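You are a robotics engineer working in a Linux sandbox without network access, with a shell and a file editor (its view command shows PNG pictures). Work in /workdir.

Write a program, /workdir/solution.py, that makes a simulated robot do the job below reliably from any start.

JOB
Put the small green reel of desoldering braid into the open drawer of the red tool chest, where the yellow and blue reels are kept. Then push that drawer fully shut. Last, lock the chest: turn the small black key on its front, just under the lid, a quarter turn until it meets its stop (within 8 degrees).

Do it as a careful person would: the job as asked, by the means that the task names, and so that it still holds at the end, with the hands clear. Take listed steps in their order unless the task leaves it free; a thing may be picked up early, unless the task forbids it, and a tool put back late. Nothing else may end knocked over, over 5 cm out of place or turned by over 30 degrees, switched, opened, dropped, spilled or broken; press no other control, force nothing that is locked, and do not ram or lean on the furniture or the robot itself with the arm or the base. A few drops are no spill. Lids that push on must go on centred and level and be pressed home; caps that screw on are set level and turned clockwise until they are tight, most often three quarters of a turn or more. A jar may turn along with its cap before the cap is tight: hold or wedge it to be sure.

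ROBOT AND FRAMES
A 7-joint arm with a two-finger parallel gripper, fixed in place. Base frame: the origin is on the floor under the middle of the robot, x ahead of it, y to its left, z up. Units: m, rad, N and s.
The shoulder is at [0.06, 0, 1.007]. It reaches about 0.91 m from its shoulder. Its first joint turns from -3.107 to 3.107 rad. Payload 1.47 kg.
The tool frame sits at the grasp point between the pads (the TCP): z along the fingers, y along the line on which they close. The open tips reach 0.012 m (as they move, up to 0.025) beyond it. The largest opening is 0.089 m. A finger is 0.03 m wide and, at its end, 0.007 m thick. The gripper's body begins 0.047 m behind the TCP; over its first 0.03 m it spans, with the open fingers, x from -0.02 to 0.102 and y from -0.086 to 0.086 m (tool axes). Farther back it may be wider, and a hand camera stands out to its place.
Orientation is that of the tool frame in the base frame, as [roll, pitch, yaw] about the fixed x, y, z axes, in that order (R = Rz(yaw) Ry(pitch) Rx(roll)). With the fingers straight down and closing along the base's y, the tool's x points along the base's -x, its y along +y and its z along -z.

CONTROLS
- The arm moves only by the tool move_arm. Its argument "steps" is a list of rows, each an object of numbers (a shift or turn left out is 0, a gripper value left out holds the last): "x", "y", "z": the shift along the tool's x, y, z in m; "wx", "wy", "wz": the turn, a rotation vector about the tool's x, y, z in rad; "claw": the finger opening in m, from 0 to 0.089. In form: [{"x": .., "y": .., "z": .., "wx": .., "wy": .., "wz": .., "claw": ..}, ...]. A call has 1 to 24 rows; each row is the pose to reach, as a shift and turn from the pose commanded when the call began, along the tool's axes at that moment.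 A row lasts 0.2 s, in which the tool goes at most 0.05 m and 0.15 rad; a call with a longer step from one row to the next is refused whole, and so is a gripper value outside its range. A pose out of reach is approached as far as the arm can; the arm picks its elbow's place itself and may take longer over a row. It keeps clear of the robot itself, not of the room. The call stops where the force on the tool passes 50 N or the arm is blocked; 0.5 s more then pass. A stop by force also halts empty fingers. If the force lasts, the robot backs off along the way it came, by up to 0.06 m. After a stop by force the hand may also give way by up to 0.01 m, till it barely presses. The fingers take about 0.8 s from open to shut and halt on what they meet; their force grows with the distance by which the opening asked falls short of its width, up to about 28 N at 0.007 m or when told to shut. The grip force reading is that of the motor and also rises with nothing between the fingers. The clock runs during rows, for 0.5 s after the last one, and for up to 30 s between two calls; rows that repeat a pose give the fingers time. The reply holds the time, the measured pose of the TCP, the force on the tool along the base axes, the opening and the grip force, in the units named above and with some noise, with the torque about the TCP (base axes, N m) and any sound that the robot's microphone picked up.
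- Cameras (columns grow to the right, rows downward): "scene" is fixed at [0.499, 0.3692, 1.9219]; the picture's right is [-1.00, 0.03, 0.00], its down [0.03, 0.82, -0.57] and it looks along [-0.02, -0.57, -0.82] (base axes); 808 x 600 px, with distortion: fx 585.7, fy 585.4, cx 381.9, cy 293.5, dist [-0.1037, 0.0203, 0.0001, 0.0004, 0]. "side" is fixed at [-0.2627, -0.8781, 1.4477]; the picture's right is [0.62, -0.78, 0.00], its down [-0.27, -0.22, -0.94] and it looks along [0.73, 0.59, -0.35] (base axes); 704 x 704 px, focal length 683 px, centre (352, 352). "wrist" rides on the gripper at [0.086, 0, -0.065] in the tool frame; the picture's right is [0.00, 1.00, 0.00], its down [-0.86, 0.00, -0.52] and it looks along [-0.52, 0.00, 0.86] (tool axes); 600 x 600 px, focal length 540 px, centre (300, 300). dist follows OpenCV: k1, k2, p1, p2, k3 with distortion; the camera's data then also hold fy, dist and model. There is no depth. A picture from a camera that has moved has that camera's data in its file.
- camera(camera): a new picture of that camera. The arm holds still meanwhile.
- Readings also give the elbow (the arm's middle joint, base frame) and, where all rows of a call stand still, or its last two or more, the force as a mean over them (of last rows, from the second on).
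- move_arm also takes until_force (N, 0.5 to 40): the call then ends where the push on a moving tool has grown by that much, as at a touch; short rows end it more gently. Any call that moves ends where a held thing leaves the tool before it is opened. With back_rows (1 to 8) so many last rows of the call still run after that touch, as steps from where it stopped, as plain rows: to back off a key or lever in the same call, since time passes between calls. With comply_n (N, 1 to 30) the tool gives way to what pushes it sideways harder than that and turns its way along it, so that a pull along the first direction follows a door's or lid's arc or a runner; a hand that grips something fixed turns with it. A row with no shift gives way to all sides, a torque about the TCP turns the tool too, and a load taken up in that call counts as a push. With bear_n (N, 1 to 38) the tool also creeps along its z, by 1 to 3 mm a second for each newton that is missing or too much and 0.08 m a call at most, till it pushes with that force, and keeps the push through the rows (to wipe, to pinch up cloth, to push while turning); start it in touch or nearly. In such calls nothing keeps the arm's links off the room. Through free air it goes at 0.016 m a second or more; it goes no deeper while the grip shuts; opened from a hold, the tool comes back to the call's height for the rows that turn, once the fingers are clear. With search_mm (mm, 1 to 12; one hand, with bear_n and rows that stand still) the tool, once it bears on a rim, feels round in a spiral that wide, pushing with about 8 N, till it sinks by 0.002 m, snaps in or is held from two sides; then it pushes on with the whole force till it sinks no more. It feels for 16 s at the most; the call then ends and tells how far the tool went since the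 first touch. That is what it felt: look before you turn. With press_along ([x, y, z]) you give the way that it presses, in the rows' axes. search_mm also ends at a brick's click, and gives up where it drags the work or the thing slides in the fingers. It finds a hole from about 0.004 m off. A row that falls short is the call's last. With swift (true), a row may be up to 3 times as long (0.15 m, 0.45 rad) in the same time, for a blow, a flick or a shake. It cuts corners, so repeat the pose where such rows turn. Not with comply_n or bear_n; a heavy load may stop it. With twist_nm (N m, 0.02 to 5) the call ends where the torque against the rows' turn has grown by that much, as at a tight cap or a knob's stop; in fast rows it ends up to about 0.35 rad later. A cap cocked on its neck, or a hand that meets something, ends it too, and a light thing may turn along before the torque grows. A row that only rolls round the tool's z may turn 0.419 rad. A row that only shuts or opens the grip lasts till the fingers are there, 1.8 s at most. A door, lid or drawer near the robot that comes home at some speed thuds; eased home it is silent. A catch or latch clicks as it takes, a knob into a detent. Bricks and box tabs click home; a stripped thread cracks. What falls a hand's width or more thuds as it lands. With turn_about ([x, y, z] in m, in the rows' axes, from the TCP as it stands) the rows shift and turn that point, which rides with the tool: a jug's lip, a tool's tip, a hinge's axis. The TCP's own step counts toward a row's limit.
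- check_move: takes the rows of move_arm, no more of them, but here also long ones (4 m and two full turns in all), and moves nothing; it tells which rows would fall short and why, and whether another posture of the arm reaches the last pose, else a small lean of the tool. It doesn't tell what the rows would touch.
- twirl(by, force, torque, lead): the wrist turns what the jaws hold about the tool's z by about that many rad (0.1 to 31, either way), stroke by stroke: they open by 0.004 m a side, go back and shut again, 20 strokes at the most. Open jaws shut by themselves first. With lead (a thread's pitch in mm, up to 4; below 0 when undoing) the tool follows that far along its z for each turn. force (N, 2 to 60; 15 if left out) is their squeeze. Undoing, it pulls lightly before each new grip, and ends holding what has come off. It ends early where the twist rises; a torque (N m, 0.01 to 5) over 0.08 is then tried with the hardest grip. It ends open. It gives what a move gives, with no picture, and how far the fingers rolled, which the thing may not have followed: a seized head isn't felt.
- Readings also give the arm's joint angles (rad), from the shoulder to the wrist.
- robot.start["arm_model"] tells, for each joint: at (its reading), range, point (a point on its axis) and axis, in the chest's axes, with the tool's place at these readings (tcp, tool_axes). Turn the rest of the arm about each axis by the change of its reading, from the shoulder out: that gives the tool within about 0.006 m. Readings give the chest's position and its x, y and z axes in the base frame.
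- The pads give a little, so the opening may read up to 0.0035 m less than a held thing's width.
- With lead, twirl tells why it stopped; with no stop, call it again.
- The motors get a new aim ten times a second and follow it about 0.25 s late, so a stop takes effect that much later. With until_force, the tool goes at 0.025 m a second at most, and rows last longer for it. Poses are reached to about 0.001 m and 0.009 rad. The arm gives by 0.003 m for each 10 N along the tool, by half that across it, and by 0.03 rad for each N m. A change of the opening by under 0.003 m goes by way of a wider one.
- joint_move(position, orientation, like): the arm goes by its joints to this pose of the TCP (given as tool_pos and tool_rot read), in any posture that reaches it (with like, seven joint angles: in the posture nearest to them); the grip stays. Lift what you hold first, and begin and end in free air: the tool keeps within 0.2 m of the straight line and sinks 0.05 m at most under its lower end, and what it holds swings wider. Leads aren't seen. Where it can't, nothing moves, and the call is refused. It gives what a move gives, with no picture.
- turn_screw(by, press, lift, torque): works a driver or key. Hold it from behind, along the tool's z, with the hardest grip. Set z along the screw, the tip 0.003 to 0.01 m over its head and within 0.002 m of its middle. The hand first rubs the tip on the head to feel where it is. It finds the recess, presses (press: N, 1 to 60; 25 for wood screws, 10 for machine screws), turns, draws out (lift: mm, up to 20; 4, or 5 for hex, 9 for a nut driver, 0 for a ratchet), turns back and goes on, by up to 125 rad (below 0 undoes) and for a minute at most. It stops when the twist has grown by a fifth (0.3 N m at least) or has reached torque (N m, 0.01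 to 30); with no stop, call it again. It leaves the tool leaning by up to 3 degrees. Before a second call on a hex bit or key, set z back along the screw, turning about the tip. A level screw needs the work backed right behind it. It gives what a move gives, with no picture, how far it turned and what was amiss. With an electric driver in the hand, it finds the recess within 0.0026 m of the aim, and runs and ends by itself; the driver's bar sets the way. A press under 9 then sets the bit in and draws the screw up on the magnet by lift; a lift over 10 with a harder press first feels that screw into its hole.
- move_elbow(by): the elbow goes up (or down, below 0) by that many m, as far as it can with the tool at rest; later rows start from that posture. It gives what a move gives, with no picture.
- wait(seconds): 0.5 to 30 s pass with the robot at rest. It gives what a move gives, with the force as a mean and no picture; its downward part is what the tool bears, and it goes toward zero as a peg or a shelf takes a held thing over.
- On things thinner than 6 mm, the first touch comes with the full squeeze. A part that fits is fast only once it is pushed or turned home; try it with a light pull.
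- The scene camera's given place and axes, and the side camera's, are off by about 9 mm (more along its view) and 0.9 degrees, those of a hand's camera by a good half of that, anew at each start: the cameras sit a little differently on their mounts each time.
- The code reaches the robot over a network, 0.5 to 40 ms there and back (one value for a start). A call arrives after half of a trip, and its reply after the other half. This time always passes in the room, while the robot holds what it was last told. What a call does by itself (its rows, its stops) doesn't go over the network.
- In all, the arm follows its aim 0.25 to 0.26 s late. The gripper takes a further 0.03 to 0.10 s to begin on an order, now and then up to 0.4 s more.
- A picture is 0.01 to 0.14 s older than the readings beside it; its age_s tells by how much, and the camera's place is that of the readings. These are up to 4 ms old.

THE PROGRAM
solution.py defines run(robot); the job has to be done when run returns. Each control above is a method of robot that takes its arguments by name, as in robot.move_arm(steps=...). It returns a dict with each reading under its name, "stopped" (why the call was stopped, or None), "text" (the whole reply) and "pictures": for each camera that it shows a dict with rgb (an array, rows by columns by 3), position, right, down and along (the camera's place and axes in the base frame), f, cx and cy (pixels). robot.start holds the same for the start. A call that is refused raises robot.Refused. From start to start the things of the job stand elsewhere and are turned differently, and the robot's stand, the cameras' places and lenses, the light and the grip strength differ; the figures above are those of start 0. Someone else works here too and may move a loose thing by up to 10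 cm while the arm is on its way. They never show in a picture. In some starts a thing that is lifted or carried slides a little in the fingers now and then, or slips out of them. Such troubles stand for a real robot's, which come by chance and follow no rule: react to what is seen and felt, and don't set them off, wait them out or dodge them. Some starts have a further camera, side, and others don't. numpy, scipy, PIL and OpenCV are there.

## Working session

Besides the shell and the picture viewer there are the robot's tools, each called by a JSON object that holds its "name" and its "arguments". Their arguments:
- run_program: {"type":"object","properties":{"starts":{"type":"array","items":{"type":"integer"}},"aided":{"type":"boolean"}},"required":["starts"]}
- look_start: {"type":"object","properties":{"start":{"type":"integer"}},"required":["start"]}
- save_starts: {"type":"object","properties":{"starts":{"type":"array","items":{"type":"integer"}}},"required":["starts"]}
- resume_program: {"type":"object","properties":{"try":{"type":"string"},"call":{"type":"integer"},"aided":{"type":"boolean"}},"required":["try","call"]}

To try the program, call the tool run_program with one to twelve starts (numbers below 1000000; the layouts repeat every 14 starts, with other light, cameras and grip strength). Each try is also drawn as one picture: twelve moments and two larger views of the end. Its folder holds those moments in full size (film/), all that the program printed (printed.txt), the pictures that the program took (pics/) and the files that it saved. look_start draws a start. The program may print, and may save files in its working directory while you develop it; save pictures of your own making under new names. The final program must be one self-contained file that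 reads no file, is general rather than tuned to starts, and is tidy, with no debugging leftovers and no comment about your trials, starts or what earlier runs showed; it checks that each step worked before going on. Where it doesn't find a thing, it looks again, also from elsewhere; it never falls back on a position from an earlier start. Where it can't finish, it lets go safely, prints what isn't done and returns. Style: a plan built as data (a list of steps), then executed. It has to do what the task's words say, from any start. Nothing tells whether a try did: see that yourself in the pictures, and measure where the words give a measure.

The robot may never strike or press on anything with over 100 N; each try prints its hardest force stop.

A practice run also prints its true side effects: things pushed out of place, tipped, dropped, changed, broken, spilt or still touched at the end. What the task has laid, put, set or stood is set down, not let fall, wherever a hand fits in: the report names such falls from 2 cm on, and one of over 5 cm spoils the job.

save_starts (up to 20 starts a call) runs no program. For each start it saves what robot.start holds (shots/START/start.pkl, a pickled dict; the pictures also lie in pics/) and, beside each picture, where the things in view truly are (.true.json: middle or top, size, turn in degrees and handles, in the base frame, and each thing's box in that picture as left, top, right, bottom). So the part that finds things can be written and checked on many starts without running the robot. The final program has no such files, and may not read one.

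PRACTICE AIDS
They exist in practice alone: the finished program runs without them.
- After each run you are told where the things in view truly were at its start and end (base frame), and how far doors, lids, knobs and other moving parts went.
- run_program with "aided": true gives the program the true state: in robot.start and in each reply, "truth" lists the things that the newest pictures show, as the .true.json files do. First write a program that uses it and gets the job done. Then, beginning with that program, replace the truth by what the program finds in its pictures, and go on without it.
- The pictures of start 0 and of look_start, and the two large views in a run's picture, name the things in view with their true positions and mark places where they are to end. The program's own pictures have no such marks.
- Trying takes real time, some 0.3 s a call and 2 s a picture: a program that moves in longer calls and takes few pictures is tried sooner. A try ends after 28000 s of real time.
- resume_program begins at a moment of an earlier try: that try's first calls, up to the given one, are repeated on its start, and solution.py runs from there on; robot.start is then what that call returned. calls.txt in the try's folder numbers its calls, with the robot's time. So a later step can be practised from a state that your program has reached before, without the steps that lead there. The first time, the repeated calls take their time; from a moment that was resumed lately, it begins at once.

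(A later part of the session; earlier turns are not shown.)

{"name": "run_program", "arguments": {"starts": [300,301,302,303,304,305,306,307,308,309,310,311]}}

```text
start 300: the program ran to its end; ended at 108 s after 75 calls; force stops 0; side effects: none; picture: runs/029_start300/film.png
truly, at the start (base frame, m): desoldering braid middle [0.034, -0.728, 0.905], turned 125.0 degrees; inside of the tool chest braid drawer top [0.494, -0.497, 1.114], turned -135.0 degrees; tool chest braid drawer middle [0.473, -0.477, 1.122], slid to 0.15 (shut 0.0, open 0.212); tool chest lock key middle [0.453, -0.528, 1.231], turned to 0.0 degrees (shut 0.0, open 90.0); desoldering braid middle [0.461, -0.464, 1.119], turned -125.0 degrees; desoldering braid middle [0.516, -0.404, 1.119], turned -141.0 degrees
truly, at the end (base frame, m): desoldering braid middle [0.492, -0.603, 1.119], turned 157.0 degrees; tool chest braid drawer middle [0.579, -0.583, 1.122], slid to -0.0 (shut 0.0, open 0.212); tool chest lock key middle [0.453, -0.528, 1.231], turned to 90.0 degrees (shut 0.0, open 90.0); tool chest tweezers drawer middle [0.579, -0.583, 1.171], slid to 0.0 (shut 0.0, open 0.212); desoldering braid middle [0.567, -0.57, 1.119], turned -125.0 degrees; tool chest lid middle [0.503, -0.705, 1.29], turned to -0.0 degrees (shut 0.0, open 95.0); tweezers middle [0.594, -0.602, 1.168], turned -131.0 degrees; desoldering braid middle [0.622, -0.51, 1.119], turned -141.0 degrees; tool chest drivers drawer middle [0.478, -0.68, 1.067], slid to 0.0 (shut 0.0, open 0.212); flux pen middle [0.379, -0.78, 1.171], turned -133.0 degrees; tool chest flux drawer middle [0.381, -0.782, 1.171], slid to 0.0 (shut 0.0, open 0.212); desoldering braid middle [0.636,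 -0.635, 1.119], turned -129.0 degrees; tool chest stubs drawer middle [0.381, -0.782, 1.122], slid to 0.0 (shut 0.0, open 0.212); tool chest boards drawer middle [0.478, -0.68, 1.006], slid to 0.0 (shut 0.0, open 0.212); desoldering braid middle [0.695, -0.576, 1.119], turned -136.0 degrees; flux pen middle [0.469, -0.286, 0.908], turned -55.0 degrees
truly, parts that move: tool chest braid drawer slides from 0 (shut) to 212 (open) mm: 150 at the start, -0 to 150 on the way, -0 at the end; tool chest lock key turns from 0 (shut) to 90 (open) degrees: 0 at the start, 0 to 90 on the way, 90 at the end; tool chest lid turns from 0 (shut) to 95 (open) degrees: -0 at the start, -0 to -0 on the way, -0 at the end; tool chest tweezers drawer slides from 0 (shut) to 212 (open) mm: 0 at the start, 0 to 0 on the way, 0 at the end; tool chest drivers drawer slides from 0 (shut) to 212 (open) mm: 0 at the start, 0 to 0 on the way, 0 at the end; tool chest flux drawer slides from 0 (shut) to 212 (open) mm: 0 at the start, 0 to 0 on the way, 0 at the end; tool chest boards drawer slides from 0 (shut) to 212 (open) mm: 0 at the start, 0 to 0 on the way, 0 at the end; tool chest stubs drawer slides from 0 (shut) to 212 (open) mm: 0 at the start, 0 to 0 on the way, 0 at the end
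The chest's lock is at [ 0.464 -0.54   1.231] m; its drawer is open by 0.150 m.
The green reel lies at [ 0.034 -0.729  0.905] m.
The green reel lies in the drawer.
The drawer is shut.
The key stands at its stop, turned by 90 degrees.
Done: the reel is in the drawer, the drawer is shut and the chest is locked.

start 301: the program ran to its end; ended at 113 s after 76 calls; force stops 0; side effects: none; picture: runs/029_start301/film.png
truly, at the start (base frame, m): desoldering braid middle [0.512, -0.417, 0.905], turned -130.0 degrees; inside of the tool chest braid drawer top [0.751, 0.097, 1.114], turned -90.0 degrees; tool chest braid drawer middle [0.722, 0.097, 1.122], slid to 0.15 (shut 0.0, open 0.212); tool chest lock key middle [0.743, 0.047, 1.231], turned to 0.0 degrees (shut 0.0, open 90.0); desoldering braid middle [0.704, 0.097, 1.119], turned -80.0 degrees
truly, at the end (base frame, m): desoldering braid middle [0.825, 0.02, 1.119], turned -102.0 degrees; tool chest braid drawer middle [0.872, 0.097, 1.122], slid to -0.0 (shut 0.0, open 0.212); tool chest lock key middle [0.743, 0.047, 1.231], turned to 90.0 degrees (shut 0.0, open 90.0); tool chest tweezers drawer middle [0.872, 0.097, 1.171], slid to 0.0 (shut 0.0, open 0.212); desoldering braid middle [0.854, 0.097, 1.119], turned -80.0 degrees; tool chest lid middle [0.904, -0.043, 1.29], turned to -0.0 degrees (shut 0.0, open 95.0); precision screwdriver middle [0.831, -0.042, 1.065], turned -89.0 degrees; desoldering braid middle [0.851, 0.179, 1.119], turned -96.0 degrees; tool chest drivers drawer middle [0.869, -0.043, 1.067], slid to 0.0 (shut 0.0, open 0.212); tool chest flux drawer middle [0.872, -0.184, 1.171], slid to 0.0 (shut 0.0, open 0.212); tool chest stubs drawer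 middle [0.872, -0.184, 1.122], slid to 0.0 (shut 0.0, open 0.212); tool chest boards drawer middle [0.869, -0.043, 1.006], slid to 0.0 (shut 0.0, open 0.212); flux pen middle [0.584, 0.229, 0.908], turned -10.0 degrees; brass standoff middle [0.7, 0.24, 0.913], turned -90.0 degrees; tool chest spools drawer middle [0.868, -0.043, 0.941], slid to 0.0 (shut 0.0, open 0.212)
truly, parts that move: tool chest braid drawer slides from 0 (shut) to 212 (open) mm: 150 at the start, -0 to 150 on the way, -0 at the end; tool chest lock key turns from 0 (shut) to 90 (open) degrees: 0 at the start, 0 to 90 on the way, 90 at the end; tool chest lid turns from 0 (shut) to 95 (open) degrees: -0 at the start, -0 to -0 on the way, -0 at the end; tool chest tweezers drawer slides from 0 (shut) to 212 (open) mm: 0 at the start, 0 to 0 on the way, 0 at the end; tool chest flux drawer slides from 0 (shut) to 212 (open) mm: 0 at the start, 0 to 0 on the way, 0 at the end; tool chest drivers drawer slides from 0 (shut) to 212 (open) mm: 0 at the start, 0 to 0 on the way, 0 at the end; tool chest stubs drawer slides from 0 (shut) to 212 (open) mm: 0 at the start, 0 to 0 on the way, 0 at the end; tool chest boards drawer slides from 0 (shut) to 212 (open) mm: 0 at the start, 0 to 0 on the way, 0 at the end
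The chest's lock is at [0.758 0.047 1.231] m; its drawer is open by 0.149 m.
The green reel lies at [ 0.511 -0.418  0.906] m.
The green reel lies in the drawer.
The drawer is shut.
The key stands at its stop, turned by 90 degrees.
Done: the reel is in the drawer, the drawer is shut and the chest is locked.

start 302: the program ran to its end; ended at 111 s after 75 calls; force stops 0; side effects: none; picture: runs/029_start302/film.png
truly, at the start (base frame, m): desoldering braid middle [-0.01, -0.791, 0.905], turned -139.0 degrees; inside of the tool chest braid drawer top [0.564, -0.497, 1.114], turned -135.0 degrees; tool chest braid drawer middle [0.544, -0.477, 1.122], slid to 0.15 (shut 0.0, open 0.212); tool chest lock key middle [0.523, -0.527, 1.231], turned to 0.0 degrees (shut 0.0, open 90.0)
truly, at the end (base frame, m): desoldering braid middle [0.565, -0.603, 1.119], turned -103.0 degrees; tool chest braid drawer middle [0.65, -0.583, 1.122], slid to -0.0 (shut 0.0, open 0.212); tool chest lock key middle [0.523, -0.527, 1.231], turned to 90.0 degrees (shut 0.0, open 90.0); tool chest tweezers drawer middle [0.65, -0.583, 1.171], slid to 0.0 (shut 0.0, open 0.212); desoldering braid middle [0.637, -0.57, 1.119], turned -125.0 degrees; tool chest lid middle [0.574, -0.705, 1.29], turned to -0.0 degrees (shut 0.0, open 95.0); precision screwdriver middle [0.522, -0.653, 1.065], turned -134.0 degrees; desoldering braid middle [0.693, -0.51, 1.119], turned -141.0 degrees; tool chest drivers drawer middle [0.549, -0.68, 1.067], slid to 0.0 (shut 0.0, open 0.212); tool chest flux drawer middle [0.452, -0.782, 1.171], slid to 0.0 (shut 0.0, open 0.212); desoldering braid middle [0.707, -0.635, 1.119], turned -129.0 degrees; tool chest stubs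 drawer middle [0.452, -0.782, 1.122], slid to 0.0 (shut 0.0, open 0.212); tool chest boards drawer middle [0.549, -0.68, 1.006], slid to 0.0 (shut 0.0, open 0.212); flux pen middle [0.54, -0.286, 0.908], turned -55.0 degrees; brass standoff middle [0.629, -0.36, 0.913], turned -135.0 degrees; tool chest spools drawer middle [0.548, -0.68, 0.941], slid to 0.0 (shut 0.0, open 0.212)
truly, parts that move: tool chest braid drawer slides from 0 (shut) to 212 (open) mm: 150 at the start, -0 to 150 on the way, -0 at the end; tool chest lock key turns from 0 (shut) to 90 (open) degrees: 0 at the start, 0 to 90 on the way, 90 at the end; tool chest tweezers drawer slides from 0 (shut) to 212 (open) mm: 0 at the start, 0 to 0 on the way, 0 at the end; tool chest lid turns from 0 (shut) to 95 (open) degrees: -0 at the start, -0 to -0 on the way, -0 at the end; tool chest drivers drawer slides from 0 (shut) to 212 (open) mm: 0 at the start, 0 to 0 on the way, 0 at the end; tool chest flux drawer slides from 0 (shut) to 212 (open) mm: 0 at the start, 0 to 0 on the way, 0 at the end; tool chest boards drawer slides from 0 (shut) to 212 (open) mm: 0 at the start, 0 to 0 on the way, 0 at the end; tool chest stubs drawer slides from 0 (shut) to 212 (open) mm: 0 at the start, 0 to 0 on the way, 0 at the end
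The chest's lock is at [ 0.536 -0.539  1.231] m; its drawer is open by 0.150 m.
The green reel lies at [-0.01  -0.791  0.905] m.
The green reel lies in the drawer.
The drawer is shut.
The key stands at its stop, turned by 90 degrees.
Done: the reel is in the drawer, the drawer is shut and the chest is locked.

start 303: the program ran to its end; ended at 109 s after 75 calls; force stops 0; side effects: none; picture: runs/029_start303/film.png
truly, at the start (base frame, m): desoldering braid middle [0.02, -0.682, 0.905], turned 100.0 degrees; inside of the tool chest braid drawer top [0.529, -0.532, 1.114], turned -135.0 degrees; tool chest braid drawer middle [0.509, -0.512, 1.122], slid to 0.15 (shut 0.0, open 0.212); tool chest lock key middle [0.488, -0.563, 1.231], turned to 0.0 degrees (shut 0.0, open 90.0)
truly, at the end (base frame, m): desoldering braid middle [0.529, -0.638, 1.119], turned 134.0 degrees; inside of the tool chest braid drawer top [0.635, -0.638, 1.114], turned -135.0 degrees; tool chest braid drawer middle [0.615, -0.618, 1.122], slid to -0.0 (shut 0.0, open 0.212); tool chest lock key middle [0.488, -0.563, 1.231], turned to 90.0 degrees (shut 0.0, open 90.0); tool chest tweezers drawer middle [0.615, -0.618, 1.171], slid to 0.0 (shut 0.0, open 0.212); tool chest lid middle [0.538, -0.74, 1.29], turned to -0.0 degrees (shut 0.0, open 95.0); tool chest drivers drawer middle [0.514, -0.716, 1.067], slid to 0.0 (shut 0.0, open 0.212); tweezers middle [0.673, -0.677, 1.168], turned -135.0 degrees; tool chest flux drawer middle [0.416, -0.817, 1.171], slid to 0.0 (shut 0.0, open 0.212); precision screwdriver middle [0.535, -0.739, 1.065], turned -136.0 degrees; cable stub middle [0.478, -0.792, 1.117], turned -133.0 degrees; desoldering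 braid middle [0.672, -0.671, 1.119], turned -129.0 degrees; tool chest stubs drawer middle [0.416, -0.817, 1.122], slid to 0.0 (shut 0.0, open 0.212); tool chest boards drawer middle [0.513, -0.715, 1.006], slid to 0.0 (shut 0.0, open 0.212); desoldering braid middle [0.731, -0.611, 1.119], turned -136.0 degrees; flux pen middle [0.453, -0.867, 1.171], turned -139.0 degrees
truly, parts that move: tool chest braid drawer slides from 0 (shut) to 212 (open) mm: 150 at the start, -0 to 150 on the way, -0 at the end; tool chest lock key turns from 0 (shut) to 90 (open) degrees: 0 at the start, 0 to 90 on the way, 90 at the end; tool chest tweezers drawer slides from 0 (shut) to 212 (open) mm: 0 at the start, 0 to 0 on the way, 0 at the end; tool chest lid turns from 0 (shut) to 95 (open) degrees: -0 at the start, -0 to -0 on the way, -0 at the end; tool chest drivers drawer slides from 0 (shut) to 212 (open) mm: 0 at the start, 0 to 0 on the way, 0 at the end; tool chest flux drawer slides from 0 (shut) to 212 (open) mm: 0 at the start, 0 to 0 on the way, 0 at the end; tool chest stubs drawer slides from 0 (shut) to 212 (open) mm: 0 at the start, 0 to 0 on the way, 0 at the end; tool chest boards drawer slides from 0 (shut) to 212 (open) mm: 0 at the start, 0 to 0 on the way, 0 at the end
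The chest's lock is at [ 0.501 -0.573  1.231] m; its drawer is open by 0.150 m.
The green reel lies at [ 0.02  -0.681  0.906] m.
The green reel lies in the drawer.
The drawer is shut.
The key stands at its stop, turned by 90 degrees.
Done: the reel is in the drawer, the drawer is shut and the chest is locked.

start 304: the program ran to its end; ended at 114 s after 76 calls; force stops 0; side effects: none; picture: runs/029_start304/film.png
truly, at the start (base frame, m): desoldering braid middle [0.436, -0.619, 0.905], turned -94.0 degrees; inside of the tool chest braid drawer top [0.651, -0.003, 1.114], turned -90.0 degrees; tool chest braid drawer middle [0.622, -0.003, 1.122], slid to 0.15 (shut 0.0, open 0.212); tool chest lock key middle [0.643, -0.053, 1.231], turned to 0.0 degrees (shut 0.0, open 90.0); desoldering braid middle [0.604, -0.003, 1.119], turned -80.0 degrees; desoldering braid middle [0.6, 0.08, 1.119], turned -96.0 degrees
truly, at the end (base frame, m): desoldering braid middle [0.725, -0.077, 1.119], turned -51.0 degrees; tool chest braid drawer middle [0.772, -0.003, 1.122], slid to -0.0 (shut 0.0, open 0.212); tool chest lock key middle [0.643, -0.053, 1.231], turned to 90.0 degrees (shut 0.0, open 90.0); tool chest tweezers drawer middle [0.772, -0.003, 1.171], slid to 0.0 (shut 0.0, open 0.212); desoldering braid middle [0.754, -0.003, 1.119], turned -80.0 degrees; tool chest lid middle [0.804, -0.143, 1.29], turned to -0.0 degrees (shut 0.0, open 95.0); desoldering braid middle [0.75, 0.08, 1.119], turned -96.0 degrees; flux pen middle [0.711, -0.286, 1.171], turned -85.0 degrees; tool chest drivers drawer middle [0.769, -0.143, 1.067], slid to 0.0 (shut 0.0, open 0.212); tool chest flux drawer middle [0.772, -0.284, 1.171],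 slid to 0.0 (shut 0.0, open 0.212); desoldering braid middle [0.849, 0.001, 1.119], turned -84.0 degrees; tool chest stubs drawer middle [0.772, -0.284, 1.122], slid to 0.0 (shut 0.0, open 0.212); tool chest boards drawer middle [0.769, -0.143, 1.006], slid to 0.0 (shut 0.0, open 0.212); desoldering braid middle [0.849, 0.085, 1.119], turned -91.0 degrees; flux pen middle [0.484, 0.129, 0.908], turned -10.0 degrees; brass standoff middle [0.6, 0.14, 0.913], turned -90.0 degrees
truly, parts that move: tool chest braid drawer slides from 0 (shut) to 212 (open) mm: 150 at the start, -0 to 150 on the way, -0 at the end; tool chest lock key turns from 0 (shut) to 90 (open) degrees: 0 at the start, 0 to 90 on the way, 90 at the end; tool chest lid turns from 0 (shut) to 95 (open) degrees: -0 at the start, -0 to -0 on the way, -0 at the end; tool chest tweezers drawer slides from 0 (shut) to 212 (open) mm: 0 at the start, 0 to 0 on the way, 0 at the end; tool chest drivers drawer slides from 0 (shut) to 212 (open) mm: 0 at the start, 0 to 0 on the way, 0 at the end; tool chest flux drawer slides from 0 (shut) to 212 (open) mm: 0 at the start, 0 to 0 on the way, 0 at the end; tool chest stubs drawer slides from 0 (shut) to 212 (open) mm: 0 at the start, 0 to 0 on the way, 0 at the end; tool chest boards drawer slides from 0 (shut) to 212 (open) mm: 0 at the start, 0 to 0 on the way, 0 at the end
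The chest's lock is at [ 0.658 -0.052  1.231] m; its drawer is open by 0.150 m.
The green reel lies at [ 0.435 -0.617  0.906] m.
The green reel lies in the drawer.
The drawer is shut.
The key stands at its stop, turned by 90 degrees.
Done: the reel is in the drawer, the drawer is shut and the chest is locked.

start 305: the program ran to its end; ended at 112 s after 75 calls; force stops 0; side effects: none; picture: runs/029_start305/film.png
truly, at the start (base frame, m): desoldering braid middle [0.776, -0.157, 0.905], turned 22.0 degrees; inside of the tool chest braid drawer top [0.532, 0.458, 1.114], turned -45.0 degrees; tool chest braid drawer middle [0.512, 0.438, 1.122], slid to 0.15 (shut 0.0, open 0.212); tool chest lock key middle [0.563, 0.417, 1.231], turned to 0.0 degrees (shut 0.0, open 90.0); desoldering braid middle [0.439, 0.481, 1.119], turned -51.0 degrees; desoldering braid middle [0.5, 0.425, 1.119], turned -35.0 degrees
truly, at the end (base frame, m): desoldering braid middle [0.636, 0.456, 1.119], turned 35.0 degrees; tool chest braid drawer middle [0.618, 0.544, 1.122], slid to -0.0 (shut 0.0, open 0.212); tool chest lock key middle [0.563, 0.417, 1.231], turned to 90.0 degrees (shut 0.0, open 90.0); tool chest tweezers drawer middle [0.618, 0.544, 1.171], slid to 0.0 (shut 0.0, open 0.212); desoldering braid middle [0.606, 0.531, 1.119], turned -35.0 degrees; tool chest lid middle [0.74, 0.468, 1.29], turned to -0.0 degrees (shut 0.0, open 95.0); desoldering braid middle [0.545, 0.587, 1.119], turned -51.0 degrees; tool chest drivers drawer middle [0.716, 0.443, 1.067], slid to 0.0 (shut 0.0, open 0.212); tool chest flux drawer middle [0.817, 0.346, 1.171], slid to 0.0 (shut 0.0, open 0.212); desoldering braid middle [0.67, 0.601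, 1.119], turned -39.0 degrees; tool chest stubs drawer middle [0.817, 0.346, 1.122], slid to 0.0 (shut 0.0, open 0.212); tool chest boards drawer middle [0.715, 0.443, 1.006], slid to 0.0 (shut 0.0, open 0.212); desoldering braid middle [0.611, 0.66, 1.119], turned -46.0 degrees; flux pen middle [0.321, 0.434, 0.908], turned 35.0 degrees; brass standoff middle [0.396, 0.523, 0.913], turned -45.0 degrees; tool chest spools drawer middle [0.715, 0.443, 0.941], slid to 0.0 (shut 0.0, open 0.212)
truly, parts that move: tool chest braid drawer slides from 0 (shut) to 212 (open) mm: 150 at the start, -0 to 150 on the way, -0 at the end; tool chest lock key turns from 0 (shut) to 90 (open) degrees: 0 at the start, 0 to 90 on the way, 90 at the end; tool chest tweezers drawer slides from 0 (shut) to 212 (open) mm: 0 at the start, 0 to 0 on the way, 0 at the end; tool chest lid turns from 0 (shut) to 95 (open) degrees: -0 at the start, -0 to -0 on the way, -0 at the end; tool chest drivers drawer slides from 0 (shut) to 212 (open) mm: 0 at the start, 0 to 0 on the way, 0 at the end; tool chest flux drawer slides from 0 (shut) to 212 (open) mm: 0 at the start, 0 to 0 on the way, 0 at the end; tool chest stubs drawer slides from 0 (shut) to 212 (open) mm: 0 at the start, 0 to 0 on the way, 0 at the end; tool chest boards drawer slides from 0 (shut) to 212 (open) mm: 0 at the start, 0 to 0 on the way, 0 at the end
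The chest's lock is at [0.574 0.43  1.231] m; its drawer is open by 0.150 m.
The green reel lies at [ 0.776 -0.157  0.905] m.
The green reel lies in the drawer.
The drawer is shut.
The key stands at its stop, turned by 90 degrees.
Done: the reel is in the drawer, the drawer is shut and the chest is locked.

start 306: the program ran to its end; ended at 112 s after 75 calls; force stops 0; side effects: none; picture: runs/029_start306/film.png
truly, at the start (base frame, m): desoldering braid middle [0.733, -0.245, 0.905], turned -55.0 degrees; inside of the tool chest braid drawer top [0.462, 0.387, 1.114], turned -45.0 degrees; tool chest braid drawer middle [0.442, 0.367, 1.122], slid to 0.15 (shut 0.0, open 0.212); tool chest lock key middle [0.492, 0.347, 1.231], turned to 0.0 degrees (shut 0.0, open 90.0); desoldering braid middle [0.368, 0.41, 1.119], turned -51.0 degrees; desoldering braid middle [0.429, 0.354, 1.119], turned -35.0 degrees; desoldering braid middle [0.434, 0.483, 1.119], turned -46.0 degrees; desoldering braid middle [0.494, 0.424, 1.119], turned -39.0 degrees; tool chest tweezers drawer middle [0.548, 0.473, 1.171], slid to 0.0 (shut 0.0, open 0.212)
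truly, at the end (base frame, m): desoldering braid middle [0.566, 0.385, 1.119], turned -20.0 degrees; tool chest braid drawer middle [0.548, 0.473, 1.122], slid to -0.0 (shut 0.0, open 0.212); tool chest lock key middle [0.492, 0.347, 1.231], turned to 90.0 degrees (shut 0.0, open 90.0); tool chest tweezers drawer middle [0.548, 0.473, 1.171], slid to 0.0 (shut 0.0, open 0.212); desoldering braid middle [0.535, 0.46, 1.119], turned -35.0 degrees; tool chest lid middle [0.67, 0.397, 1.29], turned to -0.0 degrees (shut 0.0, open 95.0); precision screwdriver middle [0.617, 0.345, 1.065], turned -44.0 degrees; desoldering braid middle [0.474, 0.516, 1.119], turned -51.0 degrees; tool chest drivers drawer middle [0.645, 0.372, 1.067], slid to 0.0 (shut 0.0, open 0.212); flux pen middle [0.745, 0.273, 1.171], turned -43.0 degrees; tool chest flux drawer middle [0.746, 0.275, 1.171], slid to 0.0 (shut 0.0, open 0.212); desoldering braid middle [0.6, 0.53, 1.119], turned -39.0 degrees; tool chest stubs drawer middle [0.746, 0.275, 1.122], slid to 0.0 (shut 0.0, open 0.212); tool chest boards drawer middle [0.645, 0.372, 1.006], slid to 0.0 (shut 0.0, open 0.212); desoldering braid middle [0.54, 0.589, 1.119], turned -46.0 degrees; flux pen middle [0.251, 0.363, 0.908], turned 35.0 degrees
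truly, parts that move: tool chest braid drawer slides from 0 (shut) to 212 (open) mm: 150 at the start, -0 to 150 on the way, -0 at the end; tool chest lock key turns from 0 (shut) to 90 (open) degrees: 0 at the start, 0 to 90 on the way, 90 at the end; tool chest tweezers drawer slides from 0 (shut) to 212 (open) mm: 0 at the start, 0 to 0 on the way, 0 at the end; tool chest lid turns from 0 (shut) to 95 (open) degrees: -0 at the start, -0 to -0 on the way, -0 at the end; tool chest drivers drawer slides from 0 (shut) to 212 (open) mm: 0 at the start, 0 to 0 on the way, 0 at the end; tool chest flux drawer slides from 0 (shut) to 212 (open) mm: 0 at the start, 0 to 0 on the way, 0 at the end; tool chest stubs drawer slides from 0 (shut) to 212 (open) mm: 0 at the start, 0 to 0 on the way, 0 at the end; tool chest boards drawer slides from 0 (shut) to 212 (open) mm: 0 at the start, 0 to 0 on the way, 0 at the end
The chest's lock is at [0.503 0.357 1.231] m; its drawer is open by 0.150 m.
The green reel lies at [ 0.733 -0.246  0.906] m.
The green reel lies in the drawer.
The drawer is shut.
The key stands at its stop, turned by 90 degrees.
Done: the reel is in the drawer, the drawer is shut and the chest is locked.

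start 307: the program ran to its end; ended at 112 s after 76 calls; force stops 0; side effects: none; picture: runs/029_start307/film.png
truly, at the start (base frame, m): desoldering braid middle [0.563, -0.527, 0.905], turned -145.0 degrees; inside of the tool chest braid drawer top [0.651, 0.047, 1.114], turned -90.0 degrees; tool chest braid drawer middle [0.622, 0.047, 1.122], slid to 0.15 (shut 0.0, open 0.212); tool chest lock key middle [0.643, -0.003, 1.231], turned to 0.0 degrees (shut 0.0, open 90.0); desoldering braid middle [0.604, 0.047, 1.119], turned -80.0 degrees; desoldering braid middle [0.601, 0.129, 1.119], turned -96.0 degrees; desoldering braid middle [0.699, 0.05, 1.119], turned -84.0 degrees
truly, at the end (base frame, m): desoldering braid middle [0.724, -0.028, 1.119], turned -114.0 degrees; tool chest braid drawer middle [0.772, 0.047, 1.122], slid to -0.0 (shut 0.0, open 0.212); tool chest lock key middle [0.643, -0.003, 1.231], turned to 90.0 degrees (shut 0.0, open 90.0); tool chest tweezers drawer middle [0.772, 0.047, 1.171], slid to 0.0 (shut 0.0, open 0.212); desoldering braid middle [0.754, 0.047, 1.119], turned -80.0 degrees; tool chest lid middle [0.804, -0.093, 1.29], turned to -0.0 degrees (shut 0.0, open 95.0); precision screwdriver middle [0.731, -0.092, 1.065], turned -89.0 degrees; desoldering braid middle [0.75, 0.129, 1.119], turned -96.0 degrees; flux pen middle [0.711, -0.236, 1.171], turned -85.0 degrees; tool chest drivers drawer middle [0.769, -0.093, 1.067], slid to 0.0 (shut 0.0, open 0.212); tool chest flux drawer middle [0.772, -0.234, 1.171], slid to 0.0 (shut 0.0, open 0.212); desoldering braid middle [0.849, 0.05, 1.119], turned -84.0 degrees; tool chest stubs drawer middle [0.772, -0.234, 1.122], slid to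 0.0 (shut 0.0, open 0.212); tool chest boards drawer middle [0.769, -0.093, 1.006], slid to 0.0 (shut 0.0, open 0.212); desoldering braid middle [0.849, 0.134, 1.119], turned -91.0 degrees; flux pen middle [0.484, 0.179, 0.908], turned -10.0 degrees
truly, parts that move: tool chest braid drawer slides from 0 (shut) to 212 (open) mm: 150 at the start, -0 to 150 on the way, -0 at the end; tool chest lock key turns from 0 (shut) to 90 (open) degrees: 0 at the start, 0 to 90 on the way, 90 at the end; tool chest tweezers drawer slides from 0 (shut) to 212 (open) mm: 0 at the start, 0 to 0 on the way, 0 at the end; tool chest lid turns from 0 (shut) to 95 (open) degrees: -0 at the start, -0 to -0 on the way, -0 at the end; tool chest drivers drawer slides from 0 (shut) to 212 (open) mm: 0 at the start, 0 to 0 on the way, 0 at the end; tool chest flux drawer slides from 0 (shut) to 212 (open) mm: 0 at the start, 0 to 0 on the way, 0 at the end; tool chest stubs drawer slides from 0 (shut) to 212 (open) mm: 0 at the start, 0 to 0 on the way, 0 at the end; tool chest boards drawer slides from 0 (shut) to 212 (open) mm: 0 at the start, 0 to 0 on the way, 0 at the end
The chest's lock is at [ 0.659 -0.004  1.232] m; its drawer is open by 0.150 m.
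The green reel lies at [ 0.563 -0.528  0.906] m.
The green reel lies in the drawer.
The drawer is shut.
The key stands at its stop, turned by 90 degrees.
Done: the reel is in the drawer, the drawer is shut and the chest is locked.

start 308: the program ran to its end; ended at 155 s after 112 calls; force stops 0; side effects: none; picture: runs/029_start308/film.png
truly, at the start (base frame, m): desoldering braid middle [0.393, -0.708, 0.905], turned -6.0 degrees; inside of the tool chest braid drawer top [0.651, 0.047, 1.114], turned -90.0 degrees; tool chest braid drawer middle [0.622, 0.047, 1.122], slid to 0.15 (shut 0.0, open 0.212); tool chest lock key middle [0.643, -0.003, 1.231], turned to 0.0 degrees (shut 0.0, open 90.0)
truly, at the end (base frame, m): desoldering braid middle [0.727, -0.029, 1.119], turned 51.0 degrees; tool chest braid drawer middle [0.772, 0.047, 1.122], slid to -0.0 (shut 0.0, open 0.212); tool chest lock key middle [0.643, -0.003, 1.231], turned to 90.0 degrees (shut 0.0, open 90.0); tool chest tweezers drawer middle [0.772, 0.047, 1.171], slid to 0.0 (shut 0.0, open 0.212); desoldering braid middle [0.754, 0.047, 1.119], turned -80.0 degrees; tool chest lid middle [0.804, -0.093, 1.29], turned to -0.0 degrees (shut 0.0, open 95.0); tweezers middle [0.796, 0.044, 1.168], turned -86.0 degrees; precision screwdriver middle [0.731, -0.092, 1.065], turned -89.0 degrees; desoldering braid middle [0.751, 0.129, 1.119], turned -96.0 degrees; tool chest drivers drawer middle [0.769, -0.093, 1.067], slid to 0.0 (shut 0.0, open 0.212); flux pen middle [0.769, -0.234, 1.171], turned -88.0 degrees; tool chest flux drawer middle [0.772, -0.234, 1.171], slid to 0.0 (shut 0.0, open 0.212); desoldering braid middle [0.849, 0.05, 1.119], turned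 -84.0 degrees; tool chest stubs drawer middle [0.772, -0.234, 1.122], slid to 0.0 (shut 0.0, open 0.212); tool chest boards drawer middle [0.769, -0.093, 1.006], slid to 0.0 (shut 0.0, open 0.212); desoldering braid middle [0.849, 0.134, 1.119], turned -91.0 degrees
truly, parts that move: tool chest braid drawer slides from 0 (shut) to 212 (open) mm: 150 at the start, -0 to 150 on the way, -0 at the end; tool chest lock key turns from 0 (shut) to 90 (open) degrees: 0 at the start, 0 to 90 on the way, 90 at the end; tool chest lid turns from 0 (shut) to 95 (open) degrees: -0 at the start, -0 to -0 on the way, -0 at the end; tool chest tweezers drawer slides from 0 (shut) to 212 (open) mm: 0 at the start, 0 to 0 on the way, 0 at the end; tool chest drivers drawer slides from 0 (shut) to 212 (open) mm: 0 at the start, 0 to 0 on the way, 0 at the end; tool chest flux drawer slides from 0 (shut) to 212 (open) mm: 0 at the start, 0 to 0 on the way, 0 at the end; tool chest stubs drawer slides from 0 (shut) to 212 (open) mm: 0 at the start, 0 to 0 on the way, 0 at the end; tool chest boards drawer slides from 0 (shut) to 212 (open) mm: 0 at the start, 0 to 0 on the way, 0 at the end
The chest's lock is at [ 0.658 -0.003  1.231] m; its drawer is open by 0.150 m.
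The green reel lies at [ 0.391 -0.708  0.905] m.
Could not carry the reel to the drawer: the reel slipped out of the fingers.
The green reel lies at [ 0.51  -0.208  0.905] m.
Could not carry the reel to the drawer: the reel slipped out of the fingers.
The green reel lies at [ 0.517 -0.214  0.905] m.
The green reel lies in the drawer.
The drawer is shut.
The key stands at its stop, turned by 90 degrees.
Done: the reel is in the drawer, the drawer is shut and the chest is locked.

start 309: the program ran to its end; ended at 154 s after 118 calls; force stops 0; side effects: none; picture: runs/029_start309/film.png
truly, at the start (base frame, m): desoldering braid middle [0.474, -0.674, 0.905], turned -8.0 degrees; inside of the tool chest braid drawer top [0.701, 0.047, 1.114], turned -90.0 degrees; tool chest braid drawer middle [0.672, 0.047, 1.122], slid to 0.15 (shut 0.0, open 0.212); tool chest lock key middle [0.693, -0.003, 1.231], turned to 0.0 degrees (shut 0.0, open 90.0); desoldering braid middle [0.654, 0.047, 1.119], turned -80.0 degrees; desoldering braid middle [0.651, 0.129, 1.119], turned -96.0 degrees
truly, at the end (base frame, m): desoldering braid middle [0.773, -0.029, 1.119], turned 54.0 degrees; tool chest braid drawer middle [0.822, 0.047, 1.122], slid to -0.0 (shut 0.0, open 0.212); tool chest lock key middle [0.693, -0.003, 1.231], turned to 90.0 degrees (shut 0.0, open 90.0); tool chest tweezers drawer middle [0.822, 0.047, 1.171], slid to 0.0 (shut 0.0, open 0.212); desoldering braid middle [0.804, 0.047, 1.119], turned -80.0 degrees; tool chest lid middle [0.854, -0.093, 1.29], turned to -0.0 degrees (shut 0.0, open 95.0); desoldering braid middle [0.8, 0.129, 1.119], turned -96.0 degrees; tool chest drivers drawer middle [0.819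, -0.093, 1.067], slid to 0.0 (shut 0.0, open 0.212); tool chest flux drawer middle [0.822, -0.234, 1.171], slid to 0.0 (shut 0.0, open 0.212); desoldering braid middle [0.899, 0.05, 1.119], turned -84.0 degrees; tool chest stubs drawer middle [0.822, -0.234, 1.122], slid to 0.0 (shut 0.0, open 0.212); tool chest boards drawer middle [0.819, -0.093, 1.006], slid to 0.0 (shut 0.0, open 0.212); desoldering braid middle [0.899, 0.134, 1.119], turned -91.0 degrees; flux pen middle [0.534, 0.179, 0.908], turned -10.0 degrees; brass standoff middle [0.65, 0.19, 0.913], turned -90.0 degrees; tool chest spools drawer middle [0.818, -0.093, 0.941], slid to 0.0 (shut 0.0, open 0.212)
truly, parts that move: tool chest braid drawer slides from 0 (shut) to 212 (open) mm: 150 at the start, -0 to 150 on the way, -0 at the end; tool chest lock key turns from 0 (shut) to 90 (open) degrees: 0 at the start, 0 to 90 on the way, 90 at the end; tool chest lid turns from 0 (shut) to 95 (open) degrees: -0 at the start, -0 to -0 on the way, -0 at the end; tool chest tweezers drawer slides from 0 (shut) to 212 (open) mm: 0 at the start, 0 to 0 on the way, 0 at the end; tool chest drivers drawer slides from 0 (shut) to 212 (open) mm: 0 at the start, 0 to 0 on the way, 0 at the end; tool chest flux drawer slides from 0 (shut) to 212 (open) mm: 0 at the start, 0 to 0 on the way, 0 at the end; tool chest stubs drawer slides from 0 (shut) to 212 (open) mm: 0 at the start, 0 to 0 on the way, 0 at the end; tool chest boards drawer slides from 0 (shut) to 212 (open) mm: 0 at the start, 0 to 0 on the way, 0 at the end
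The chest's lock is at [ 0.709 -0.003  1.231] m; its drawer is open by 0.151 m.
The green reel lies at [ 0.472 -0.674  0.906] m.
Could not carry the reel to the drawer: the reel slipped out of the fingers.
The green reel lies at [ 0.494 -0.52   0.906] m.
Could not carry the reel to the drawer: the reel slipped out of the fingers.
The green reel lies at [ 0.516 -0.387  0.906] m.
The green reel lies in the drawer.
The drawer is shut.
The key stands at its stop, turned by 90 degrees.
Done: the reel is in the drawer, the drawer is shut and the chest is locked.

start 310: the program ran to its end; ended at 125 s after 93 calls; force stops 0; side effects: none; picture: runs/029_start310/film.png
truly, at the start (base frame, m): desoldering braid middle [0.677, 0.025, 0.905], turned -27.0 degrees; inside of the tool chest braid drawer top [0.462, 0.458, 1.114], turned -45.0 degrees; tool chest braid drawer middle [0.441, 0.438, 1.122], slid to 0.15 (shut 0.0, open 0.212); tool chest lock key middle [0.492, 0.417, 1.231], turned to 0.0 degrees (shut 0.0, open 90.0); desoldering braid middle [0.368, 0.481, 1.119], turned -51.0 degrees; desoldering braid middle [0.429, 0.425, 1.119], turned -35.0 degrees
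truly, at the end (base frame, m): desoldering braid middle [0.567, 0.456, 1.119], turned 19.0 degrees; tool chest braid drawer middle [0.547, 0.544, 1.122], slid to -0.0 (shut 0.0, open 0.212); tool chest lock key middle [0.492, 0.417, 1.231], turned to 90.0 degrees (shut 0.0, open 90.0); tweezers middle [0.528, 0.532, 1.168], turned -46.0 degrees; tool chest tweezers drawer middle [0.547, 0.544, 1.171], slid to 0.0 (shut 0.0, open 0.212); desoldering braid middle [0.535, 0.531, 1.119], turned -35.0 degrees; tool chest lid middle [0.669, 0.468, 1.29], turned to -0.0 degrees (shut 0.0, open 95.0); precision screwdriver middle [0.617, 0.416, 1.065], turned -44.0 degrees; desoldering braid middle [0.474, 0.587, 1.119], turned -51.0 degrees; flux pen middle [0.705, 0.301, 1.171], turned -40.0 degrees; tool chest drivers drawer middle [0.645, 0.443, 1.067], slid to 0.0 (shut 0.0, open 0.212); tool chest flux drawer middle [0.746, 0.346, 1.171], slid to 0.0 (shut 0.0, open 0.212); desoldering braid middle [0.6, 0.601, 1.119], turned -39.0 degrees; tool chest stubs drawer middle [0.746, 0.346, 1.122], slid to 0.0 (shut 0.0, open 0.212); tool chest boards drawer middle [0.645, 0.443, 1.006], slid to 0.0 (shut 0.0, open 0.212); desoldering braid middle [0.54, 0.66, 1.119], turned -46.0 degrees
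truly, parts that move: tool chest braid drawer slides from 0 (shut) to 212 (open) mm: 150 at the start, -0 to 150 on the way, -0 at the end; tool chest lock key turns from 0 (shut) to 90 (open) degrees: 0 at the start, 0 to 90 on the way, 90 at the end; tool chest lid turns from 0 (shut) to 95 (open) degrees: -0 at the start, -0 to -0 on the way, -0 at the end; tool chest tweezers drawer slides from 0 (shut) to 212 (open) mm: 0 at the start, 0 to 0 on the way, 0 at the end; tool chest drivers drawer slides from 0 (shut) to 212 (open) mm: 0 at the start, 0 to 0 on the way, 0 at the end; tool chest flux drawer slides from 0 (shut) to 212 (open) mm: 0 at the start, 0 to 0 on the way, 0 at the end; tool chest boards drawer slides from 0 (shut) to 212 (open) mm: 0 at the start, 0 to 0 on the way, 0 at the end; tool chest stubs drawer slides from 0 (shut) to 212 (open) mm: 0 at the start, 0 to 0 on the way, 0 at the end
The chest's lock is at [0.504 0.429 1.231] m; its drawer is open by 0.151 m.
The green reel lies at [0.677 0.024 0.906] m.
Could not carry the reel to the drawer: the reel slipped out of the fingers.
The green reel lies at [0.579 0.142 0.906] m.
The green reel lies in the drawer.
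The drawer is shut.
The key stands at its stop, turned by 90 degrees.
Done: the reel is in the drawer, the drawer is shut and the chest is locked.

start 311: the program ran to its end; ended at 111 s after 75 calls; force stops 0; side effects: none; picture: runs/029_start311/film.png
truly, at the start (base frame, m): desoldering braid middle [-0.001, -0.752, 0.905], turned -60.0 degrees; inside of the tool chest braid drawer top [0.529, -0.462, 1.114], turned -135.0 degrees; tool chest braid drawer middle [0.509, -0.441, 1.122], slid to 0.15 (shut 0.0, open 0.212); tool chest lock key middle [0.488, -0.492, 1.231], turned to 0.0 degrees (shut 0.0, open 90.0)
truly, at the end (base frame, m): desoldering braid middle [0.528, -0.567, 1.119], turned -25.0 degrees; tool chest braid drawer middle [0.615, -0.547, 1.122], slid to -0.0 (shut 0.0, open 0.212); tool chest lock key middle [0.488, -0.492, 1.231], turned to 90.0 degrees (shut 0.0, open 90.0); tool chest tweezers drawer middle [0.615, -0.547, 1.171], slid to 0.0 (shut 0.0, open 0.212); desoldering braid middle [0.602, -0.535, 1.119], turned -125.0 degrees; tool chest lid middle [0.538, -0.669, 1.29], turned to -0.0 degrees (shut 0.0, open 95.0); desoldering braid middle [0.658, -0.474, 1.119], turned -141.0 degrees; flux pen middle [0.371, -0.705, 1.171], turned -130.0 degrees; tool chest drivers drawer middle [0.514, -0.645, 1.067], slid to 0.0 (shut 0.0, open 0.212); tool chest flux drawer middle [0.416, -0.746, 1.171], slid to 0.0 (shut 0.0, open 0.212); desoldering braid middle [0.672, -0.6, 1.119], turned -129.0 degrees; tool chest stubs drawer middle [0.416, -0.746, 1.122], slid to 0.0 (shut 0.0, open 0.212); tool chest boards drawer middle [0.513, -0.645, 1.006], slid to 0.0 (shut 0.0, open 0.212); desoldering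 braid middle [0.731, -0.54, 1.119], turned -136.0 degrees; flux pen middle [0.504, -0.251, 0.908], turned -55.0 degrees; brass standoff middle [0.594, -0.325, 0.913], turned -135.0 degrees
truly, parts that move: tool chest braid drawer slides from 0 (shut) to 212 (open) mm: 150 at the start, -0 to 150 on the way, -0 at the end; tool chest lock key turns from 0 (shut) to 90 (open) degrees: 0 at the start, 0 to 90 on the way, 90 at the end; tool chest lid turns from 0 (shut) to 95 (open) degrees: -0 at the start, -0 to -0 on the way, -0 at the end; tool chest tweezers drawer slides from 0 (shut) to 212 (open) mm: 0 at the start, 0 to 0 on the way, 0 at the end; tool chest drivers drawer slides from 0 (shut) to 212 (open) mm: 0 at the start, 0 to 0 on the way, 0 at the end; tool chest flux drawer slides from 0 (shut) to 212 (open) mm: 0 at the start, 0 to 0 on the way, 0 at the end; tool chest stubs drawer slides from 0 (shut) to 212 (open) mm: 0 at the start, 0 to 0 on the way, 0 at the end; tool chest boards drawer slides from 0 (shut) to 212 (open) mm: 0 at the start, 0 to 0 on the way, 0 at the end
The chest's lock is at [ 0.499 -0.503  1.231] m; its drawer is open by 0.149 m.
The green reel lies at [-0.001 -0.75   0.906] m.
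The green reel lies in the drawer.
The drawer is shut.
The key stands at its stop, turned by 90 degrees.
Done: the reel is in the drawer, the drawer is shut and the chest is locked.
```

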